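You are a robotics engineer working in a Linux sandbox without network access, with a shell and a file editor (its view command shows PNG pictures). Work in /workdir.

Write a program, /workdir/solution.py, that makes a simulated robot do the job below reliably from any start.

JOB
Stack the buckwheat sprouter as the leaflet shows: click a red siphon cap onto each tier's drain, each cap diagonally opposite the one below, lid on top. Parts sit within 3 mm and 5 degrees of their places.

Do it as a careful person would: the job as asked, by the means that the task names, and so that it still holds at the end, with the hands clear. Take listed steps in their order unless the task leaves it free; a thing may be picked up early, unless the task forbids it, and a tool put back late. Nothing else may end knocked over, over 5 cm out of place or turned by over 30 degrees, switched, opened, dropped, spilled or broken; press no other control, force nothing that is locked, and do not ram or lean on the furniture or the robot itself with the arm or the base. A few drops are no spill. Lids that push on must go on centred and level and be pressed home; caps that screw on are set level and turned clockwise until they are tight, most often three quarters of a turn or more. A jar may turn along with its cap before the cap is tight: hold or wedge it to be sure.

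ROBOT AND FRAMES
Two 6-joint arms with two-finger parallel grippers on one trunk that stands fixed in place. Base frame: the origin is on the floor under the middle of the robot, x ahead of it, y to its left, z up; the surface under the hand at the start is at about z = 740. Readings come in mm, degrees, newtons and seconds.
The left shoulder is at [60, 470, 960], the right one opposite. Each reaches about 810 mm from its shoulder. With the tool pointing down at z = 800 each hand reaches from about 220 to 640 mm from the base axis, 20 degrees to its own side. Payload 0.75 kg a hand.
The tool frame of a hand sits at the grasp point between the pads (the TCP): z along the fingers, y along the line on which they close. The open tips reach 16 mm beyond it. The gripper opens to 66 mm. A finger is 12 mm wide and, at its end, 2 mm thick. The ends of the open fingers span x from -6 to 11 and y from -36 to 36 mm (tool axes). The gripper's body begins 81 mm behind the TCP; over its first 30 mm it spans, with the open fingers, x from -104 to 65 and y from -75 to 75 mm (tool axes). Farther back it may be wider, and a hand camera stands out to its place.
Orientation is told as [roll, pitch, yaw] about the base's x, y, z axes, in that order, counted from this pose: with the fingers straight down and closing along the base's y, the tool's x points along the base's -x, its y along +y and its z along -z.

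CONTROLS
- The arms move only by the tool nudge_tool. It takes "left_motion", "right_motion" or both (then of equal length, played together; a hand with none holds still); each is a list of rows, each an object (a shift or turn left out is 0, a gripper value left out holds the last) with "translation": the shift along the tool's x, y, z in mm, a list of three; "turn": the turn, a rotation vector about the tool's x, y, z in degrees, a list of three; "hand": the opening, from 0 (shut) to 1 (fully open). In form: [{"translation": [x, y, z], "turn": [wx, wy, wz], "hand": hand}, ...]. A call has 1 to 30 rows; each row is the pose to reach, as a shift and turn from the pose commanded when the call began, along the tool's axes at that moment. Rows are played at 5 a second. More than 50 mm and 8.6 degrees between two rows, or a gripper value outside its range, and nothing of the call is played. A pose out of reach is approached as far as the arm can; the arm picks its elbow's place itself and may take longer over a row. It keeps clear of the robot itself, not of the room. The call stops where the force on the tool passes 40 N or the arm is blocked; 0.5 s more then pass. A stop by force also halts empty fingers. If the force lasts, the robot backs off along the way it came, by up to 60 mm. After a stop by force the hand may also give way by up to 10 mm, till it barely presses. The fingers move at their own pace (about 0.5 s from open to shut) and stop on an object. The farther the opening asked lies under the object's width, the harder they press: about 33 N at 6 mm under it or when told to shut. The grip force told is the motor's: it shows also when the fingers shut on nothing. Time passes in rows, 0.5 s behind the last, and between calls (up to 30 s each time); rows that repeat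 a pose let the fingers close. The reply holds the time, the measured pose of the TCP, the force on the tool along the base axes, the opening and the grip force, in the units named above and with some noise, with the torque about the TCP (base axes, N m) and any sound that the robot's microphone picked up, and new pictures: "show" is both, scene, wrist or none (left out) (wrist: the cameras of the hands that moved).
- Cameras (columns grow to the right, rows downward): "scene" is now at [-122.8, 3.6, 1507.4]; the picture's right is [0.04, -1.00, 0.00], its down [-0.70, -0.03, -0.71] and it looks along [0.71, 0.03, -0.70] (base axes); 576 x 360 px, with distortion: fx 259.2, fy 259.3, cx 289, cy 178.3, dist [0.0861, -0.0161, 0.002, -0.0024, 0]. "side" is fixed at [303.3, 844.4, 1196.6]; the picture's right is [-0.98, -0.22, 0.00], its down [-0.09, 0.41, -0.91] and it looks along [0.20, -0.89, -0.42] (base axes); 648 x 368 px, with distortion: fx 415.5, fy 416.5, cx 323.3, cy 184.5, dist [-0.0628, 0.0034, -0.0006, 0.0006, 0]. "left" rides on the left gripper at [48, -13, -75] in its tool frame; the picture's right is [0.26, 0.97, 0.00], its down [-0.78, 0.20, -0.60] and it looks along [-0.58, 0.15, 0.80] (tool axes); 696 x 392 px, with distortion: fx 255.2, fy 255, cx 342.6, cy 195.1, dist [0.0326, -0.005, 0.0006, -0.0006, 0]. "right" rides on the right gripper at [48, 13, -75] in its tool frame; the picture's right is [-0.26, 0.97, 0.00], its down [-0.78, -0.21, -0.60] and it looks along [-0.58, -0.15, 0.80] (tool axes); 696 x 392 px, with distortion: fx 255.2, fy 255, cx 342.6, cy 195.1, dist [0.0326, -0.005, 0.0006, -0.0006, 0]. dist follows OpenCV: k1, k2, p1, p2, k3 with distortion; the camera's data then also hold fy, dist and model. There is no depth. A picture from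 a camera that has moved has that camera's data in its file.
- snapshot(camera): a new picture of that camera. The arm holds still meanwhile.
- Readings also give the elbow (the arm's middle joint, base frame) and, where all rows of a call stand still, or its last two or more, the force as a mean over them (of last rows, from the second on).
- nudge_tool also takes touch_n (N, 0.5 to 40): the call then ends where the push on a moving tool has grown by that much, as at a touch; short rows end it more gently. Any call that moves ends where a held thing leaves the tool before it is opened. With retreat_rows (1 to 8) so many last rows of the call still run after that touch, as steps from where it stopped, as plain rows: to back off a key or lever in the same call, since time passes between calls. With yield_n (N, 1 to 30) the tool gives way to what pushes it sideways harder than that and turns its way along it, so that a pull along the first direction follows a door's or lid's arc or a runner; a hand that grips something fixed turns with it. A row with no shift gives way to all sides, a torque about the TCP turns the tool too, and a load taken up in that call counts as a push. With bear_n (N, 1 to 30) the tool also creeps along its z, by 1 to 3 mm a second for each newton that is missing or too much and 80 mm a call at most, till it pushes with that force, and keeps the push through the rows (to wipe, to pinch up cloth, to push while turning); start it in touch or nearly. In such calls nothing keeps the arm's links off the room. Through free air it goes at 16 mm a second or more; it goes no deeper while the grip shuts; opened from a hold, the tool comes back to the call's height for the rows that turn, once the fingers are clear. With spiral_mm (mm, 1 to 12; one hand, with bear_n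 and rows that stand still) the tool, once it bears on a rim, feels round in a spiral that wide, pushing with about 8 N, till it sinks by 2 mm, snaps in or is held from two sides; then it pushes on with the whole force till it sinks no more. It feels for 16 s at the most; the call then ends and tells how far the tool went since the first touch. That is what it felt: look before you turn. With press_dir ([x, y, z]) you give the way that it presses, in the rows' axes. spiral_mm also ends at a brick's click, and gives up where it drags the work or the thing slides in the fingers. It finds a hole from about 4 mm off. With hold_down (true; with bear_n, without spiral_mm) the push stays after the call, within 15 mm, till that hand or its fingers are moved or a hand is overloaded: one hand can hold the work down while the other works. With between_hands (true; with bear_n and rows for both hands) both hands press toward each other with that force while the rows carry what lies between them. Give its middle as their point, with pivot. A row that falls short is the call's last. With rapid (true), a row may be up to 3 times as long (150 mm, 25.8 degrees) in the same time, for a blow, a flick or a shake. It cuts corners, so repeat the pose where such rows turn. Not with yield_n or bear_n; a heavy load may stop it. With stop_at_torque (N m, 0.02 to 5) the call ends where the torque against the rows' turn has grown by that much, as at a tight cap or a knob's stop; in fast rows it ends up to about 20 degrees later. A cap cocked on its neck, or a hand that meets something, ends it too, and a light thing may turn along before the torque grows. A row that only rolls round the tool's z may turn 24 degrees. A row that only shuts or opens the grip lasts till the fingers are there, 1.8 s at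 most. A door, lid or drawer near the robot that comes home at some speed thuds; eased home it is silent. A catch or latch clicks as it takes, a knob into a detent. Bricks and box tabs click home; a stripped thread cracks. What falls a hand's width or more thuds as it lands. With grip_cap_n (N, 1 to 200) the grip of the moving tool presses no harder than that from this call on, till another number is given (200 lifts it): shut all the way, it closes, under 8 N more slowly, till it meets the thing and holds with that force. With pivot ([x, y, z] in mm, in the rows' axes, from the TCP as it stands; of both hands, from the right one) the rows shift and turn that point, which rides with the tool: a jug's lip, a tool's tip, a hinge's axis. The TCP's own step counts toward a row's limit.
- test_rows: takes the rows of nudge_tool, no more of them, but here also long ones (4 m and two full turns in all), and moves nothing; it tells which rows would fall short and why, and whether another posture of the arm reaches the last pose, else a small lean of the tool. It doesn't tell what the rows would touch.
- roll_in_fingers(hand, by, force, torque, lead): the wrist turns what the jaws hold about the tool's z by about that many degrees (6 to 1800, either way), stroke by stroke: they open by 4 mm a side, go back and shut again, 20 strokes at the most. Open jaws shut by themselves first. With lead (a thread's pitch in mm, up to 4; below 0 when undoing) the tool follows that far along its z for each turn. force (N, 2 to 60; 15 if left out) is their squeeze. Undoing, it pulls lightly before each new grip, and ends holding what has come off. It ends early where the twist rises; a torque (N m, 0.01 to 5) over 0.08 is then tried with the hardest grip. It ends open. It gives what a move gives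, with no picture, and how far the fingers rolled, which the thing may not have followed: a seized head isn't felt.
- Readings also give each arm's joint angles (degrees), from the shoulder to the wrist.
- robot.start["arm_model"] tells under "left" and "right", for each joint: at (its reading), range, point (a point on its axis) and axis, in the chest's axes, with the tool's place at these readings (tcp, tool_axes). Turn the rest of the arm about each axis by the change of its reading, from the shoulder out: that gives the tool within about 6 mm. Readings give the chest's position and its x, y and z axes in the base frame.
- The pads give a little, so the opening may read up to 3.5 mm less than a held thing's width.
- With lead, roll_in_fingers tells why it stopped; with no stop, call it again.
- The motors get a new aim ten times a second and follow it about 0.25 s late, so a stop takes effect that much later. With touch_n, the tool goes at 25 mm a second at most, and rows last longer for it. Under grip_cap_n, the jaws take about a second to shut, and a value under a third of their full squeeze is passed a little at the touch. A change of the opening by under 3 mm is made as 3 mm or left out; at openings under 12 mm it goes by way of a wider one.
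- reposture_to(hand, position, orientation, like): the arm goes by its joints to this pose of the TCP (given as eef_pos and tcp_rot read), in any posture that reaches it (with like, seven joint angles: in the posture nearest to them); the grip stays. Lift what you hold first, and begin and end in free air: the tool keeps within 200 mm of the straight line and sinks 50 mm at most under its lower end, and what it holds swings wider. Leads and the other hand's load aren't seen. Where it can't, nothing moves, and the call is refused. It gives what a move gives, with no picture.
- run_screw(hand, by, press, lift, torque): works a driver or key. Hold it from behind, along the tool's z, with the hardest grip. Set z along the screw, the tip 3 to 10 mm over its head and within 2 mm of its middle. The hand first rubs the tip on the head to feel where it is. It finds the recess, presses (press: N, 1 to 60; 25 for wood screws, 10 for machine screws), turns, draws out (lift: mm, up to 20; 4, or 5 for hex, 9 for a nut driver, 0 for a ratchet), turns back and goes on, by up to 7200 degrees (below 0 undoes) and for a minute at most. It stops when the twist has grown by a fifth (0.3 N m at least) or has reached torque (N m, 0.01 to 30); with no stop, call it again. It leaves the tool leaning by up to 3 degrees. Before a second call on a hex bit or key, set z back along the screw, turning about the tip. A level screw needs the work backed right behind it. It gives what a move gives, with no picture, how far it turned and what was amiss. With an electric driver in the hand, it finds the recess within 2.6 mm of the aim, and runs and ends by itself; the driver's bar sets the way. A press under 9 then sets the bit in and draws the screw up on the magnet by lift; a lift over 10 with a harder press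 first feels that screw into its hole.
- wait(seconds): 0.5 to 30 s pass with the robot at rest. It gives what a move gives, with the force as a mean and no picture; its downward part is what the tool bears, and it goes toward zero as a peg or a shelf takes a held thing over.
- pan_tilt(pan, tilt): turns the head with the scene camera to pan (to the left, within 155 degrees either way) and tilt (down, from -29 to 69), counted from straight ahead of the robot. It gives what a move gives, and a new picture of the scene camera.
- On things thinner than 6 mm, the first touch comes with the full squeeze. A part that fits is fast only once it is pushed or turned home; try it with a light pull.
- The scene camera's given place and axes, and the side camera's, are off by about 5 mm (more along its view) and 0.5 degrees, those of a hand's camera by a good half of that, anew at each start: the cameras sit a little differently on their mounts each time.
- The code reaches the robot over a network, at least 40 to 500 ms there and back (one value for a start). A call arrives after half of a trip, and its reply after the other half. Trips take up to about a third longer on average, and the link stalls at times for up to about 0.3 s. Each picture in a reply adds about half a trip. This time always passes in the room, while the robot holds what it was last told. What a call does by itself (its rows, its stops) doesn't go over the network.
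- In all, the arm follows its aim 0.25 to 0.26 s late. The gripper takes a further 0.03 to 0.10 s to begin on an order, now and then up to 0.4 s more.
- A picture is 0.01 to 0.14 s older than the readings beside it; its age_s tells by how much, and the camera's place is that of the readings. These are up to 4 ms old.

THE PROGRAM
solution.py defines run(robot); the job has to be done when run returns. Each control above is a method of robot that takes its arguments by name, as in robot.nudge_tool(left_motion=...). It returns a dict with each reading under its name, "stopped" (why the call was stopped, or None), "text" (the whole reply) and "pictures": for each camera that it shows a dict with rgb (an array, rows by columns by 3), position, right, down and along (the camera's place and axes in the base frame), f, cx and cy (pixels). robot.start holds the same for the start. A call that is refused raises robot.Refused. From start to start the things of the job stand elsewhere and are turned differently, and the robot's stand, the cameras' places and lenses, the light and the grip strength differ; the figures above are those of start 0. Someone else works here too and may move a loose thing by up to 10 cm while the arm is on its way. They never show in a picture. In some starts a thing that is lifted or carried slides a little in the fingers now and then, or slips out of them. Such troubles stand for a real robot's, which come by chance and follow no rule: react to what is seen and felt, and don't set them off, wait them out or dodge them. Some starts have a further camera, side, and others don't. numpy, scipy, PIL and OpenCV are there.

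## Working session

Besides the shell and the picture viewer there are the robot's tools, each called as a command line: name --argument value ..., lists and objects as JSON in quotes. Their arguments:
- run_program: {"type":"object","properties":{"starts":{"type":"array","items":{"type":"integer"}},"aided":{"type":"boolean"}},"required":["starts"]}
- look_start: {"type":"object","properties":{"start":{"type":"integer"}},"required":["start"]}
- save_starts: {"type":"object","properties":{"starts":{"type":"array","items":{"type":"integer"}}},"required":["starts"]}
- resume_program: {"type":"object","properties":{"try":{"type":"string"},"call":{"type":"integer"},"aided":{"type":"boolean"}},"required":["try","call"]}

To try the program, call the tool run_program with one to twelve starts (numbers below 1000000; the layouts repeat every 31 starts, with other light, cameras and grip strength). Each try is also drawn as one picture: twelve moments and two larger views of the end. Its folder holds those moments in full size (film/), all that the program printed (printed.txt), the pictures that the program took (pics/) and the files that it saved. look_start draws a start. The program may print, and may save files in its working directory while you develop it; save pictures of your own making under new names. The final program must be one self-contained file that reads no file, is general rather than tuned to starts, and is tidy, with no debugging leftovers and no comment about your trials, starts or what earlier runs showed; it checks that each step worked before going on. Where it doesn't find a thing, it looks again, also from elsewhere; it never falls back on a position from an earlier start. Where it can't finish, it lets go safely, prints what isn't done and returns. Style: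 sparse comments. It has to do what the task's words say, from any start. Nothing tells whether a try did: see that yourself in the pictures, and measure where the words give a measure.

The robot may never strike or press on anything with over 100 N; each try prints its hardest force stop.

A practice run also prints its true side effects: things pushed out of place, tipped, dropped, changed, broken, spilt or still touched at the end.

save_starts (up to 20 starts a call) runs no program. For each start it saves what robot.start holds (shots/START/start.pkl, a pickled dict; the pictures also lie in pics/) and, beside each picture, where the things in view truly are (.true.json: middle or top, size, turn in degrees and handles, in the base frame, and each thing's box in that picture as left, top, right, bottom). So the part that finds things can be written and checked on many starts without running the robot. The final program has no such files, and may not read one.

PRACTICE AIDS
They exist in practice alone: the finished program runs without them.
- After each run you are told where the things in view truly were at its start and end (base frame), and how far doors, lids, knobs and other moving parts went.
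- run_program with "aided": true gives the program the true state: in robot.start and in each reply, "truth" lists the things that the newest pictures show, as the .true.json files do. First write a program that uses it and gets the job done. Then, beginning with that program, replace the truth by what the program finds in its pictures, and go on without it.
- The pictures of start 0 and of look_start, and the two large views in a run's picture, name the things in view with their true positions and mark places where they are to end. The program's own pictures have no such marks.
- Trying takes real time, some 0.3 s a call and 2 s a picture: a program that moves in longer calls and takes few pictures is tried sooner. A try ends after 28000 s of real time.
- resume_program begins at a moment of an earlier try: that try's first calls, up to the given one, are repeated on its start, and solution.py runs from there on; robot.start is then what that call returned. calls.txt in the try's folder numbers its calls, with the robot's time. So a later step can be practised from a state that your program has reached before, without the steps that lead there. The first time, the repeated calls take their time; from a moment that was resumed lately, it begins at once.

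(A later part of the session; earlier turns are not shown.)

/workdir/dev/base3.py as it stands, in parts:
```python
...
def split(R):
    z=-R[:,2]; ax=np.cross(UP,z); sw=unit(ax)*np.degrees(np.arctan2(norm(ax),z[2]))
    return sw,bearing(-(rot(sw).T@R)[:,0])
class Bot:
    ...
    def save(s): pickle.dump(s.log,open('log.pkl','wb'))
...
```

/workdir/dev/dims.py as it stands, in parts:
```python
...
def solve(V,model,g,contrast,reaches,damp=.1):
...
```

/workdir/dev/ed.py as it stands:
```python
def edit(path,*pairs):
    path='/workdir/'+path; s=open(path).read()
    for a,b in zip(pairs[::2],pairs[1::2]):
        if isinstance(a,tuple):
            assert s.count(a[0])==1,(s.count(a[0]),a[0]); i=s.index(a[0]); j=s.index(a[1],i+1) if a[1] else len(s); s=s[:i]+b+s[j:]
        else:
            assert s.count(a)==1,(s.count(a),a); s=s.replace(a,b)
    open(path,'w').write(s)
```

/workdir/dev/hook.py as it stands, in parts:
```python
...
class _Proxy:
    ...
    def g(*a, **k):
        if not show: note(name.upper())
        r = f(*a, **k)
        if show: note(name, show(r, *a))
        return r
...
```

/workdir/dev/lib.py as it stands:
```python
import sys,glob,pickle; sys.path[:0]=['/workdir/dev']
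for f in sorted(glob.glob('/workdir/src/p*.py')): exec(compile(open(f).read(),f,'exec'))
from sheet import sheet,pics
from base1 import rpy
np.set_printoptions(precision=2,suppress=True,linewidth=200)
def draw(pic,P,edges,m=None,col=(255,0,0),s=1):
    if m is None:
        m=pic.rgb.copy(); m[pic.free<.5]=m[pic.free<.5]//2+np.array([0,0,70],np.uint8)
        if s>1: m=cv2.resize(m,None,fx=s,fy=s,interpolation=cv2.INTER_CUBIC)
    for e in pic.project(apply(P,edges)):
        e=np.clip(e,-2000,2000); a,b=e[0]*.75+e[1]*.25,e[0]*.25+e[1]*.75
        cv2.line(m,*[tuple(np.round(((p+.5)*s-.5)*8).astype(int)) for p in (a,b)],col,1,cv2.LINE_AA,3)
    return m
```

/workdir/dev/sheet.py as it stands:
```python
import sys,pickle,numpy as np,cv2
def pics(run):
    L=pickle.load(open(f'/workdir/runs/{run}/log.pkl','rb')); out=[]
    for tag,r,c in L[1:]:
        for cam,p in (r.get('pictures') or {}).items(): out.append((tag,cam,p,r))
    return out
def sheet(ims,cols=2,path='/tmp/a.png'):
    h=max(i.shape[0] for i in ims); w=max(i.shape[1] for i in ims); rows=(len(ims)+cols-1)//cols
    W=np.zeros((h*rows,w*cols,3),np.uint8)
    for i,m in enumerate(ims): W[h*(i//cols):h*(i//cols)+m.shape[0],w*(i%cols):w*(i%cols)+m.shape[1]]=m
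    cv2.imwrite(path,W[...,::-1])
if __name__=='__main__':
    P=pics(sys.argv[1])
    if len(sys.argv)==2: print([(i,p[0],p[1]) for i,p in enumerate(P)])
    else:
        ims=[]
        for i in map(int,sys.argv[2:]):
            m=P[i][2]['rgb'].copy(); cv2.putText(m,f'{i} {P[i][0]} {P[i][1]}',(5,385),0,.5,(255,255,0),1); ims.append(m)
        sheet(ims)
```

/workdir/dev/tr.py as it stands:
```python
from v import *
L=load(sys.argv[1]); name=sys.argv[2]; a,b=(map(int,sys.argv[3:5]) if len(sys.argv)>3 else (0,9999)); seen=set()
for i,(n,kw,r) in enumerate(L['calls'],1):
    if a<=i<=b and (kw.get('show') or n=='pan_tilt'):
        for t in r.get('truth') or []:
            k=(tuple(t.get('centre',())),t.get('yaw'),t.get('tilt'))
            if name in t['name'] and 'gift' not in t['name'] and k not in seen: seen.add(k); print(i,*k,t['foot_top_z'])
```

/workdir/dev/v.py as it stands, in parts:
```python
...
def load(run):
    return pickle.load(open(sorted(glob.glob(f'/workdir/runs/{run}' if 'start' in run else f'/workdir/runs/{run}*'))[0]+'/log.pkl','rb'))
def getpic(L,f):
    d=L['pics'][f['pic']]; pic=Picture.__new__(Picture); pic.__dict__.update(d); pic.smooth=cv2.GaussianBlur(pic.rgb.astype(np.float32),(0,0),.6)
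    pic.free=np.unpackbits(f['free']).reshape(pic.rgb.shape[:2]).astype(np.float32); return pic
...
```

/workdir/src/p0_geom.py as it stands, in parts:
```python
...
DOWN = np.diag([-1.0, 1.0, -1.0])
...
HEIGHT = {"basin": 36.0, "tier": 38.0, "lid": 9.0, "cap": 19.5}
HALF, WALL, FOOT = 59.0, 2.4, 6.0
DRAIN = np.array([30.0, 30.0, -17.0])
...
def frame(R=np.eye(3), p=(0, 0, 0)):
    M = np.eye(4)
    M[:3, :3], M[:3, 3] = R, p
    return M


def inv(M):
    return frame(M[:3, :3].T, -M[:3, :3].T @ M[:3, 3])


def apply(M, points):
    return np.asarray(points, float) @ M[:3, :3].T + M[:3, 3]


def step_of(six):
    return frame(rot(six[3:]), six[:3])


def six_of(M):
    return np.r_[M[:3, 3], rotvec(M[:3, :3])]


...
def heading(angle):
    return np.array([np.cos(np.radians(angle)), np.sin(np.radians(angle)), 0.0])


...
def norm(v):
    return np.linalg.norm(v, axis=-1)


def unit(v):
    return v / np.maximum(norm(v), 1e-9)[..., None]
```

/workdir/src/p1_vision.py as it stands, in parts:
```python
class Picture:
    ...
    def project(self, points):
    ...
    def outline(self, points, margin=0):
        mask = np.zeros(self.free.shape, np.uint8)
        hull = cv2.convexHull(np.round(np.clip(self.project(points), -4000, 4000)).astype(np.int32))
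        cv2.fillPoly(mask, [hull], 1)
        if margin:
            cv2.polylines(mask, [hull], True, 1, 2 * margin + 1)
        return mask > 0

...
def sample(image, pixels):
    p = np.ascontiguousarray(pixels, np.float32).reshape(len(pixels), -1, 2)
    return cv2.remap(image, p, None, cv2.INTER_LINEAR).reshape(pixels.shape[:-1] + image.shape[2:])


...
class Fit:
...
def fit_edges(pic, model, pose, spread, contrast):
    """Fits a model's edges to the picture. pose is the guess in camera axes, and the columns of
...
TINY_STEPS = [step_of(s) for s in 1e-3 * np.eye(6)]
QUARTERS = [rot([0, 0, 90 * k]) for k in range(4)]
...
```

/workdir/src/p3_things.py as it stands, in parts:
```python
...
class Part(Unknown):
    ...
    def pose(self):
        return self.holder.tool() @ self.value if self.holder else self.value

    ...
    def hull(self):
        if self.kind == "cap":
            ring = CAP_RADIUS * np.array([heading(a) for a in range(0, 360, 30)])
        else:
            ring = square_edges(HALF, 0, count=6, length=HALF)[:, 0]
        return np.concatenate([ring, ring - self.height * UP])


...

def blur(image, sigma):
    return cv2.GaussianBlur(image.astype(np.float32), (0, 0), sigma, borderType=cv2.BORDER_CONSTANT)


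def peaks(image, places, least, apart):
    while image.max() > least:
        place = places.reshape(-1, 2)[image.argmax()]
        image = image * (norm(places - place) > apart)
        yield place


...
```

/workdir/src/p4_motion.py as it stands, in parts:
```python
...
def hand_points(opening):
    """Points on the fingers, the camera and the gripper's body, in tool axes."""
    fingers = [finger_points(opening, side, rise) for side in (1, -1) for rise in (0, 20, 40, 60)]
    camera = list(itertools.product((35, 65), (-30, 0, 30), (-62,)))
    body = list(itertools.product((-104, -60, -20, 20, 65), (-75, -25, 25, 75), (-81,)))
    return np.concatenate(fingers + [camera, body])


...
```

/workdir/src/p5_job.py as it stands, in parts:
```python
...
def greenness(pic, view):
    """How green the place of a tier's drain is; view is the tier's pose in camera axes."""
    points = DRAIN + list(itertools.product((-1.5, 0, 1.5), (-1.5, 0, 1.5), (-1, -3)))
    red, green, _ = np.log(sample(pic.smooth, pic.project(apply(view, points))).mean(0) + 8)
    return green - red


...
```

```bash
cd /workdir/dev && cat >> ../src/p1_vision.py <<'E'


def blur(image, sigma):
    return cv2.GaussianBlur(image.astype(np.float32), (0, 0), sigma, borderType=cv2.BORDER_CONSTANT)


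SEED_BED = np.stack(np.meshgrid(*[np.arange(-70, 70.1, 0.5)] * 2, FLOOR + 1.5), -1)[:, :, 0]


def seed_pattern(pic, view):
    """A tier's seeds as seen from above with the lighting taken out, and where they show."""
    eye = inv(view)[:3, 3]
    pixels = pic.project(apply(view, SEED_BED))
    at_rim = SEED_BED + (eye - SEED_BED) * FLOOR / (FLOOR - eye[2])
    shown = (sample(pic.free, pixels) > 0.99) & (np.maximum(abs(at_rim), abs(SEED_BED)).max(-1) < HALF - 4)
    pattern = np.log(sample(pic.smooth, pixels) + 8) @ [0.5, 0, -1]
    weight = blur(shown, 5) + 1e-6
    pattern = (pattern - blur(pattern * shown, 5) / weight) * shown
    return blur(pattern / np.sqrt(blur(pattern ** 2, 5) / weight + 0.002), 0.8), shown


def match_seeds(pic, reference, view, reach, size=12):
    """Points on the tier's floor and the pixels at which their seeds show."""
    pattern, shown = seed_pattern(pic, view)
    points, found = [], []
    for i, j in itertools.product(range(40, len(pattern) - 40, 8), repeat=2):
        patch, wide = (np.s_[i - n:i + n + 1, j - n:j + n + 1] for n in (size, size + reach))
        if shown[patch].mean() > 0.8 and pattern[patch].std() > 0.4:
            score = cv2.matchTemplate(reference[wide], pattern[patch], cv2.TM_CCORR_NORMED)
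            _, best, _, place = cv2.minMaxLoc(cv2.resize(score, None, fx=3, fy=3, interpolation=cv2.INTER_CUBIC))
            if best > 0.55:
                points.append(SEED_BED[i, j] + np.r_[(np.array(place) - 1) / 3 - reach, 0] / 2)
                found.append(SEED_BED[i, j])
    return np.reshape(points, (-1, 3)), pic.project(apply(view, np.reshape(found, (-1, 3))))


def fit_seeds(pic, reference, pose, spread):
    """Like fit_edges, but goes by the seeds, as they showed in an earlier picture of the tier."""
    x = np.zeros(spread.shape[1])
    for reach, widths in ((24, (16, 8, 4, 2, 2)), (8, (4, 2, 1)), (4, (1, 1))):
        points, pixels = match_seeds(pic, reference, pose @ step_of(spread @ x), reach)
        for width in np.repeat(widths, 2):
            P = pose @ step_of(spread @ x)
            here = pic.project(apply(P, points))
            J = np.array([(pic.project(apply(P @ s, points)) - here).ravel() for s in TINY_STEPS]).T / 1e-3
            agree = np.exp(-0.5 * (norm(pixels - here) / width) ** 2)
            A, w = J @ spread, np.repeat(agree, 2)
            x = x + np.linalg.solve(A.T @ (A * w[:, None]) + np.eye(len(x)), A.T @ (w * (pixels - here).ravel()) - x)
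    return Fit(pose @ step_of(spread @ x), J.T @ (J * w[:, None]), agree.sum() / (len(agree) + 8), 1, agree.sum())
E
cat > /tmp/e.py <<'E'
from ed import edit
edit('src/p0_geom.py','HALF, WALL, FOOT = 59.0, 2.4, 6.0','HALF, WALL, FOOT, FLOOR = 59.0, 2.4, 6.0, -29.5')
edit('src/p3_things.py',('def blur(','def peaks('),'')
E
PYTHONPATH=. python3 /tmp/e.py; cat > sd.py <<'E'
from v import *
import time
ims=[]
for run in sorted(glob.glob(f'/workdir/runs/{sys.argv[1]}*')):
    L=load(run.split('/')[-1]); F=L['fits']; was=False; done=set(); prev=None
    for i,f in enumerate(F):
        if f['kind']!='tier': continue
        if f['held'] and f['pic'] not in done:
            done.add(f['pic'])
            if not any(g['held'] and g['pic']==f['pic']-1 for g in F):
                r=F[i-2]; ref,sh=seed_pattern(getpic(L,r),r['pose']); print('\n'+run[-7:],i,end=': '); G=f['guess']; ims.append(np.dstack([np.clip(ref*60+128,0,255).astype(np.uint8)]*3))
            S=np.linalg.cholesky(F[i+1]['spread']@F[i+1]['spread'].T)
            t=time.time(); s=fit_seeds(getpic(L,f),ref,G,S); d=six_of(inv(G)@s.pose)
            print(f"[{s.support:.2f} {s.score:.0f}",' '.join(f'{v:.1f}' for v in d[:5]),end='] ')
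            if s.support>.3: G=s.pose
print(time.time()-t); sheet(ims[:8],4)
E
python3 sd.py 015
```

```text
start10 38: [0.88 258 -0.2 -0.3 -0.8 -0.5 -0.1] [0.83 246 0.7 -0.1 -1.8 0.3 2.1] [0.85 241 -0.2 -0.0 0.3 -0.2 -0.3] 
start10 70: [0.83 163 -0.3 -0.3 -1.1 -0.6 -0.4] [0.85 132 0.7 -0.8 -1.7 4.2 -0.4] [0.83 136 0.2 0.3 0.4 -0.1 -0.1] 
start10 102: [0.90 262 0.2 -0.2 -0.6 -0.4 -0.2] [0.87 238 1.1 0.0 -3.7 -0.0 4.6] [0.87 236 -0.1 0.2 0.1 -0.3 -0.1] 
start11 38: [0.82 218 0.3 0.0 -1.1 0.5 -0.6] [0.79 204 -0.1 0.1 -0.2 0.0 -0.4] [0.80 213 0.0 0.0 0.1 -0.0 0.1] 
start11 70: [0.85 231 -0.0 -0.6 -0.3 0.1 0.5] [0.80 219 0.1 0.2 -0.1 -0.3 0.1] [0.80 214 0.2 -0.2 -0.3 0.2 0.2] 
start11 102: [0.85 234 -0.1 -0.1 -0.7 -0.2 -0.2] [0.76 214 -0.6 -0.4 0.6 -0.4 -0.6] [0.79 227 0.1 -0.1 -0.1 0.1 0.1] 
start12 52: [0.86 250 0.2 -0.3 -1.0 -0.7 -0.1] [0.81 233 0.3 -0.2 -0.5 0.4 0.1] [0.79 219 -0.1 -0.0 0.3 -0.4 0.0] 
start12 84: [0.83 160 -0.5 -0.3 -1.6 -0.4 -0.3] [0.79 123 0.7 -0.3 0.1 1.2 -0.2] [0.80 123 -0.0 0.1 0.1 -0.2 0.0] 
start12 116: [0.84 237 0.5 -0.2 -0.6 -0.5 0.3] [0.84 228 1.3 -0.0 -15.2 -0.5 11.5] [0.82 228 -0.1 0.1 0.3 -0.3 -0.1] 
start13 38: [0.86 245 -0.1 -0.3 -0.7 -0.5 -0.1] [0.84 222 1.2 -0.3 -3.1 0.1 4.4] [0.83 218 0.1 0.3 -0.2 -0.1 -0.1] 
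start13 70: [0.81 161 -0.2 -0.3 -1.4 -0.5 -0.3] [0.83 128 0.7 -1.9 -16.3 15.8 -1.0] [0.77 131 0.5 2.8 6.9 -3.6 3.0] [0.77 153 -0.4 0.1 4.0 -18.4 -2.6] [0.82 152 -0.1 0.0 0.2 0.1 -0.6] [0.78 155 0.2 0.4 0.7 -0.8 0.2] [0.82 153 -0.2 -0.5 -0.5 0.6 -0.1] [0.79 152 0.3 0.5 0.9 -1.0 0.0] [0.80 153 -0.2 -0.4 -0.4 0.3 -0.1] 
start13 120: [0.85 246 -0.3 -0.2 -0.7 -0.4 -0.2] [0.80 242 0.9 -0.2 -3.2 0.1 3.5] [0.81 238 0.0 0.1 -0.1 -0.0 0.0] 
_start3 38: [0.83 230 0.1 -0.1 -0.7 0.1 0.3] [0.79 226 -0.1 -0.1 -0.3 0.2 -0.2] [0.79 219 0.2 -0.0 -0.1 -0.0 0.2] 
_start3 70: [0.75 213 -0.0 -0.3 -1.2 0.4 -0.4] [0.73 192 -0.0 -0.1 -0.5 -0.0 0.1] [0.75 198 0.2 0.0 0.2 0.1 -0.1] 
_start3 102: [0.87 163 0.1 0.1 -0.6 -0.3 -0.4] [0.85 156 0.3 0.1 -0.5 -0.1 0.1] [0.85 160 -0.0 0.1 -0.0 -0.0 -0.1] 
_start4 38: [0.79 224 0.0 -0.3 -0.9 0.2 0.0] [0.78 219 -0.1 -0.2 -0.1 0.3 0.1] [0.77 211 0.1 0.2 0.1 -0.3 0.1] 
_start4 70: [0.87 247 0.2 -0.0 -0.4 -0.4 -0.0] [0.82 232 -0.4 -0.0 0.3 -0.6 -0.4] [0.82 234 0.2 0.0 -0.2 0.1 0.4] 
_start4 102: [0.85 239 -0.7 0.2 -0.8 -0.2 -0.2] [0.73 189 0.3 0.0 -0.2 -0.4 0.1] [0.73 192 0.2 -0.1 0.2 -0.1 0.1] 
_start6 38: [0.81 231 -0.0 -0.4 -1.1 0.1 -0.1] [0.77 226 -0.2 -0.8 -2.4 3.5 0.3] [0.76 220 0.1 0.1 0.0 -0.2 0.2] 
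_start6 56: [0.85 239 -0.2 -0.1 -0.0 -0.2 -0.1] [0.82 216 1.1 0.0 -3.2 -0.5 3.9] [0.81 216 -0.0 -0.0 0.0 -0.1 -0.0] 
_start6 74: [0.76 207 -0.2 -0.2 -0.6 -0.3 0.3] [0.74 207 -0.1 -0.1 -0.4 0.1 -0.2] [0.73 201 0.1 -0.0 -0.1 -0.0 0.0] 
_start6 92: [0.78 226 -0.0 -1.2 -3.3 2.9 0.1] [0.78 225 -0.2 -0.1 0.1 0.4 0.1] [0.78 224 0.1 -0.0 -0.1 -0.1 0.0] 
_start7 38: [0.87 253 -0.2 -0.2 -0.9 -0.4 0.1] [0.83 239 0.2 -0.1 -0.5 0.3 0.2] [0.82 232 -0.1 0.0 0.2 -0.2 -0.2] 
_start7 70: [0.18 3 0.1 -1.8 -0.3 0.1 -0.0] 
_start7 80: [0.90 264 -0.3 0.5 -1.0 -0.0 0.2] [0.81 225 0.5 -0.2 -0.3 0.3 0.5] [0.81 223 -0.1 -0.1 0.1 0.1 0.0] 
_start7 112: [0.88 253 0.2 -0.1 -0.7 -0.5 -0.1] [0.84 240 0.0 0.0 -0.2 -0.1 0.0] [0.85 246 0.6 0.2 -2.4 -0.2 2.6] 
_start8 38: [0.85 261 0.3 -0.2 -1.4 -0.6 0.1] [0.84 255 0.3 -0.2 -0.3 0.1 0.4] [0.82 246 -0.1 0.1 -0.0 -0.2 -0.2] 
_start8 70: [0.82 152 -0.4 -0.5 -1.8 -0.3 -0.3] [0.78 132 0.7 -0.1 0.3 1.0 -0.4] [0.74 123 0.0 0.1 0.1 -0.1 -0.1] 
_start8 104: [0.86 251 0.0 -0.1 -0.7 -0.4 -0.1] [0.84 247 0.0 0.0 -0.2 -0.1 0.1] [0.82 239 -0.1 0.1 -0.0 -0.0 -0.3] 
_start9 38: [0.81 230 -0.1 -0.4 -0.6 0.1 0.3] [0.78 224 -0.0 -0.1 -0.2 0.1 -0.0] [0.77 216 0.0 0.1 0.2 -0.1 0.3] 
_start9 70: [0.78 218 0.2 -0.1 -0.8 0.1 -0.4] [0.81 209 0.1 -0.8 -2.3 2.5 0.2] [0.77 203 0.2 0.1 0.2 0.0 0.0] 
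_start9 102: [0.85 166 -0.3 -0.1 -0.6 -0.2 -0.4] [0.85 166 0.3 0.1 -0.5 -0.1 0.3] [0.85 166 -0.4 -0.2 0.4 -0.3 -0.1] 0.14725065231323242
```

View /tmp/a.png

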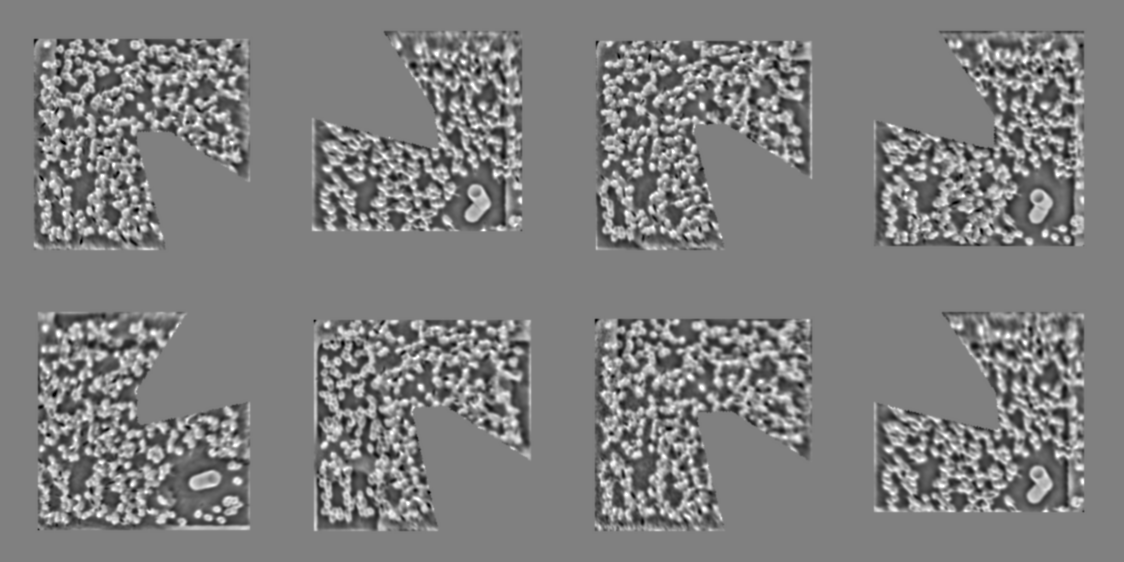

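```bash
cd /workdir/dev; python3 v.py 015_start7 c 112 119 | cut -c1-130; python3 tr.py 015_start7 tier 108 126;  python3 v.py 015_start12 c 42 45 | cut -c1-130; python3 - <<'E'
from v import *
for run in sorted(glob.glob('/workdir/runs/015*')):
    L=load(run.split('/')[-1]); F=L['fits']; s=''; i=0
    while i<len(F):
        f=F[i]
        if f['held']:
            g=F[i+1]
            if f['kind']!='tier' and g['support']>f['support']+.05: s+=f" [{i} {f['kind']} {f['support']:.2f}>{g['support']:.2f} {norm(six_of(inv(f['guess'])@g['pose'])[:3]):.1f}mm {norm(six_of(inv(f['guess'])@g['pose'])[3:]):.0f}d]"
            i+=1
        i+=1
    print(run[-7:],s)
E
python3 v.py 015_start7 f 68 70
```

```text
112 nudge r 5 242.8 [514.2, -419.8, 805.4] [-2.7, -4.5, 85.9] F [1.3, 0.3, -1.0] o 20.5 0.0 
113 nudge r 5 244.4 [514.0, -419.5, 779.2] [-2.5, -4.5, 86.0] F [-3.4, -0.6, -1.0] o 20.5 0.0 
114 nudge r 2 245.8 [515.1, -419.9, 779.6] [-2.8, -4.5, 86.1] F [1.7, 0.1, -0.9] o 2.2 32.8 
115 nudge r 5 247.5 [514.9, -421.1, 806.9] [-2.3, -4.3, 85.6] F [1.9, -0.5, -2.4] o 2.2 33.2 
116 nudge r 1 248.4 [515.0, -421.1, 807.0] [-2.4, -4.3, 85.6] F [-0.2, -0.1, -2.4] o 2.2 33.6 
117 nudge r 30 251.6 [484.1, -333.1, 849.4] [-2.4, -3.4, 68.3] F [-4.1, -0.5, -0.7] o 0.0 23.4 stopped in row 9 (right hand): the 
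118 nudge r 2 252.9 [484.7, -332.7, 849.4] [-2.6, -3.5, 68.3] F [3.0, 1.2, 0.4] o 14.0 0.1 
119 nudge r 5 254.6 [486.8, -332.5, 900.1] [-3.9, -4.3, 68.0] F [-4.3, -0.7, -1.5] o 14.0 0.0 
109 (327.0, -2.0, 789.0) -90.0 0 [770.0, 808.0]
109 (626.0, 228.0, 763.0) -92.0 0 [744.0, 782.0]
109 (589.0, -391.0, 763.0) 175.0 0 [744.0, 782.0]
111 (572.0, -416.0, 763.0) 175.0 0 [744.0, 782.0]
116 (573.0, -417.0, 790.0) 175.0 1 [770.0, 810.0]
123 (539.0, -366.0, 770.0) 160.0 6 [743.0, 797.0]
42 nudge r 5 93.3 [475.9, -64.8, 790.2] [-0.9, -0.8, 72.7] F [8.3, 8.3, -2.3] o 2.3 31.0 
43 nudge r 1 94.2 [475.8, -64.8, 790.3] [-0.9, -0.8, 72.7] F [9.3, 8.6, -2.9] o 2.3 30.8 
44 nudge r 17 97.0 [408.7, -37.5, 793.0] [-1.0, -0.4, 78.5] F [-0.8, -1.7, -1.0] o 0.0 21.5 stopped in row 7 (right hand): the hel
45 nudge r 2 98.2 [408.9, -37.0, 792.9] [-1.0, -0.5, 78.5] F [4.1, 3.9, 0.3] o 13.9 0.1 
start10  [28 basin 0.40>0.50 5.1mm 4d] [84 cap 0.74>0.80 0.6mm 3d] [86 cap 0.76>0.83 0.8mm 3d]
start11 
start12  [36 basin 0.37>0.43 3.3mm 4d] [100 cap 0.70>0.77 1.2mm 2d] [104 cap 0.61>0.69 0.6mm 3d]
start13  [28 basin 0.27>0.38 1.4mm 4d] [30 basin 0.26>0.41 2.6mm 5d]
_start3  [28 basin 0.42>0.55 5.6mm 5d] [54 cap 0.74>0.82 0.7mm 0d] [118 cap 0.75>0.80 0.9mm 3d]
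_start4  [58 cap 0.67>0.75 0.9mm 3d] [118 cap 0.62>0.71 0.9mm 2d]
_start6 
_start7 
_start8  [124 cap 0.62>0.70 1.0mm 3d]
_start9  [58 cap 0.67>0.78 1.0mm 4d] [118 cap 0.67>0.73 1.1mm 1d] [122 cap 0.73>0.81 0.8mm 3d]
```

View /tmp/a.png

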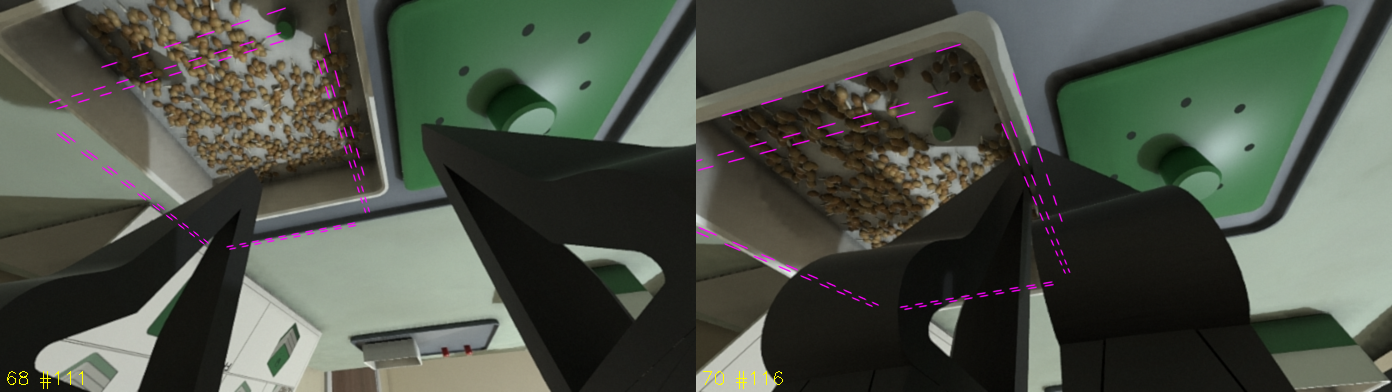

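```bash
cd /workdir/dev && cat > cv.py <<'E'
from v import *
import collections
S=collections.defaultdict(list); rng=np.random.default_rng(0)
def share(pic,kind,view):
    r,g,b=np.moveaxis(np.log(pic.smooth+8),-1,0); w=(r-g)[pic.outline(apply(view,Part(kind).hull()*[1,1,.4 if kind=='lid' else 1]))&(pic.free>.5)]
    return [np.mean(w>t) for t in (.2,.3,.4)] if kind=='cap' else [np.mean(w<-t) for t in (.2,.27,.35)]
for run in sorted(glob.glob('/workdir/runs/01[45]*')):
    if run.endswith('t6'): continue
    L=load(run.split('/')[-1]); done=set()
    for i,f in enumerate(L['fits']):
        k=f['kind']
        if not k or (f['pic'],k,f['held']) in done or (k=='cap' and f['spread'][5,5]==0): continue
        done.add((f['pic'],k,f['held'])); pic=getpic(L,f)
        if k!='tier':
            S[k,f['held']].append(share(pic,k,f['pose']))
            if S[k,f['held']][-1][1]<.8: print(run[-7:],i,k,f['held'],np.round(S[k,f['held']][-1],2))
            if not f['held']: S[k,'off'].append(share(pic,k,f['pose']@frame(p=30*heading(rng.uniform(0,360)))))
        elif not f['held'] and f['call']<36:
            R=[]
            for q in QUARTERS:
                d=fit_edges(pic,drain_edges,f['pose']@frame(q)@frame(p=DRAIN),np.diag([1.5,1.5,1,.3,.3,0]),dark_green_inside); R.append((greenness(pic,d.pose@frame(p=-DRAIN)),d.support))
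            R.sort(); S['drain',1].append(R[-1]); S['drain',0]+=R[:-1]
for k,v in S.items(): print(k,len(v),*np.nanpercentile(v,[0,3,10,50,90,100],axis=0).T)
E
python3 cv.py 2>&1 | tail -40
```

```text
_start0 16 lid False [0.92 0.8  0.62]
_start0 28 basin True [0.96 0.75 0.53]
_start0 30 basin True [0.94 0.78 0.51]
_start1 48 cap False [0.79 0.77 0.76]
_start2 30 basin True [0.87 0.79 0.51]
start10 16 lid False [0.91 0.79 0.55]
start11 28 basin True [0.95 0.77 0.54]
start11 30 basin True [0.93 0.78 0.55]
start11 42 basin False [0.65 0.33 0.25]
start12 16 lid False [0.8  0.63 0.33]
start12 26 basin False [0.87 0.63 0.5 ]
start12 28 basin True [0.67 0.48 0.41]
start12 34 basin False [0.89 0.61 0.5 ]
start12 36 basin True [0.69 0.48 0.4 ]
start12 38 basin True [0.79 0.52 0.43]
start13 16 lid False [0.88 0.8  0.7 ]
_start3 16 lid False [0.89 0.76 0.61]
_start3 30 basin True [0.89 0.74 0.51]
_start7 28 basin True [0.98 0.77 0.55]
_start8 30 basin True [0.93 0.74 0.55]
_start9 16 lid False [0.87 0.73 0.48]
_start9 28 basin True [0.9  0.77 0.59]
_start9 30 basin True [0.84 0.68 0.45]
_start9 140 lid True [0.93 0.79 0.45]
('drain', 1) 78 [0.03 0.19 0.25 0.36 0.52 0.6 ] [0.32 0.38 0.42 0.64 0.81 0.84]
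('drain', 0) 234 [-0.25 -0.21 -0.18 -0.1  -0.01  0.08] [0.   0.01 0.09 0.21 0.32 0.45]
('lid', False) 83 [0.8  0.88 0.9  0.97 0.99 1.  ] [0.63 0.77 0.82 0.94 0.97 0.99] [0.33 0.58 0.67 0.88 0.93 0.98]
('lid', 'off') 83 [0.56 0.57 0.6  0.72 0.81 0.87] [0.51 0.55 0.57 0.69 0.79 0.87] [0.28 0.42 0.49 0.64 0.77 0.85]
('basin', False) 68 [0.65 0.89 0.94 0.97 0.98 0.99] [0.33 0.63 0.85 0.94 0.96 0.97] [0.25 0.5  0.66 0.85 0.91 0.93]
('basin', 'off') 68 [0.47 0.56 0.62 0.74 0.86 0.93] [0.16 0.51 0.6  0.73 0.85 0.91] [0.1  0.41 0.47 0.67 0.83 0.9 ]
('basin', True) 27 [0.67 0.68 0.82 0.96 0.99 0.99] [0.48 0.48 0.62 0.82 0.91 0.97] [0.4  0.41 0.44 0.55 0.71 0.76]
('cap', False) 73 [0.79 0.95 0.96 0.97 0.98 0.99] [0.77 0.93 0.94 0.95 0.97 0.98] [0.76 0.9  0.91 0.93 0.95 0.96]
('cap', 'off') 73 [0. 0. 0. 0. 0. 0.] [0. 0. 0. 0. 0. 0.] [0. 0. 0. 0. 0. 0.]
('cap', True) 118 [0.87 0.88 0.9  0.93 0.96 0.98] [0.83 0.85 0.87 0.91 0.94 0.97] [0.71 0.81 0.83 0.89 0.92 0.96]
('lid', True) 30 [0.93 0.93 0.95 0.97 0.99 0.99] [0.79 0.81 0.89 0.92 0.98 0.98] [0.42 0.45 0.57 0.74 0.93 0.95]
```

```bash
cd /workdir/dev && python3 - <<'E'
from v import *
for run in sorted(glob.glob('/workdir/runs/01[45]*')):
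    L=load(run.split('/')[-1]); T=L['calls'][2][2]['truth']; ym=np.mean([t['centre'][1] for t in T if 'tray' in t['name']]); best=(0,)
    for i,(n,kw,r) in enumerate(L['calls']):
        for h in('left','right'):
            P=apply(frame(Rotation.from_euler('xyz',r[h+'_tcp_rot'],degrees=True).as_matrix()@DOWN,r[h+'_eef_pos']),hand_points(66)); P=P[abs(P[:,1]-ym)<200]
            if len(P): p=P[P[:,0].argmax()]; best=max(best,(round(p[0]),round(p[2]),i))
    print(run[-7:],round(ym),best,end=' | ')
print(sorted({t['name'] for t in T if 'gift' not in t['name']}))
E
python3 -c "
from PIL import Image
Image.open('/workdir/start0/pics/000_side.png').save('/tmp/a.png')"
```

```text
numpy/_core/fromnumeric.py:3860: RuntimeWarning: Mean of empty slice.
  return _methods._mean(a, axis=axis, dtype=dtype,
numpy/_core/_methods.py:144: RuntimeWarning: invalid value encountered in scalar divide
  ret = ret.dtype.type(ret / rcount)
Traceback (most recent call last):
  File "<stdin>", line 8, in <module>
ValueError: cannot convert float NaN to integer
```

```bash
cd /workdir/dev && python3 - <<'E'
from v import *
for run in sorted(glob.glob('/workdir/runs/01[45]*')):
    L=load(run.split('/')[-1]); T=L['calls'][2][2]['truth']; Y=[t['centre'][1] for t in T if 'cap' in t['name']]; ym=(min(Y)+max(Y))/2; best=(0,)
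    for i,(n,kw,r) in enumerate(L['calls']):
        for h in('left','right'):
            P=apply(frame(Rotation.from_euler('xyz',r[h+'_tcp_rot'],degrees=True).as_matrix()@DOWN,r[h+'_eef_pos']),hand_points(66)); P=P[abs(P[:,1]-ym)<200]
            if len(P): p=P[P[:,0].argmax()]; best=max(best,(round(p[0]),round(p[2]),i))
    print(run[-2:],round(ym),best,end=' | ')
E
```

```text
t0 10 (693, 917, 15) | t1 2 (660, 950, 188) | t2 -26 (666, 927, 15) | t5 -74 (672, 907, 31) | 10 -54 (652, 941, 15) | 11 29 (649, 887, 165) | 12 -39 (629, 935, 15) | 13 26 (691, 919, 15) | t3 -84 (664, 913, 31) | t4 -56 (671, 916, 31) | t6 -68 (692, 879, 35) | t7 -72 (644, 934, 15) | t8 -24 (649, 935, 15) | t9 -54 (643, 925, 15) | 
```

```bash
cd /workdir/dev && cat > sd2.py <<'E'
from v import *
import lib
P=[]
for run in sorted(glob.glob('/workdir/runs/01[45]*'))[::2]:
    if run.endswith(('t6','t7')): continue
    L=load(run.split('/')[-1]); last={}; done=set()
    for i,f in enumerate(L['fits']):
        if f['kind']=='tier' and not f['held'] and f['pic'] not in done:
            done.add(f['pic']); pic=getpic(L,f); W=pic.pose@f['pose']
            k=next((k for k,v in last.items() if norm(v[2][:3,3]-W[:3,3])<20),i)
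            if k in last and norm(six_of(inv(last[k][2])@W)[3:])<20: P.append((last[k][0],last[k][1],pic,f['pose']))
            last[k]=(pic,f['pose'],W)
for z in (-30,-28,-26):
    lib.SEED_BED[...,2]=z; S=[];E=[];D=[]
    for p0,v0,p1,v1 in P:
        s=fit_seeds(p1,seed_pattern(p0,v0)[0],v1,np.diag([2,2,1,.3,.3,.5])); S.append(s.support)
        e=unit(inv(v1)[:3,3]); e0=inv(v0)[:3,3]; d=six_of(inv(v1)@s.pose); E.append(d[:2]-e[:2]/e[2]*d[2]); D.append(e[:2]/e[2]-e0[:2]/e0[2])
    S,E,D=map(np.array,(S,E,D)); ok=S>.3
    print(z,len(S),np.percentile(S,[0,5,10,25,50,90]),'rms',E[ok].std(0),'dz',(E*D)[ok].sum()/(D*D)[ok].sum())
E
python3 sd2.py
```

```text
-30 112 [0.66 0.7  0.71 0.76 0.82 0.9 ] rms [0.7  0.72] dz -0.4342063246563656
-28 112 [0.65 0.69 0.71 0.76 0.81 0.9 ] rms [1.12 1.26] dz 1.1430398337509085
-26 112 [0.64 0.67 0.71 0.76 0.81 0.9 ] rms [2.36 2.76] dz 2.725784669255875
```

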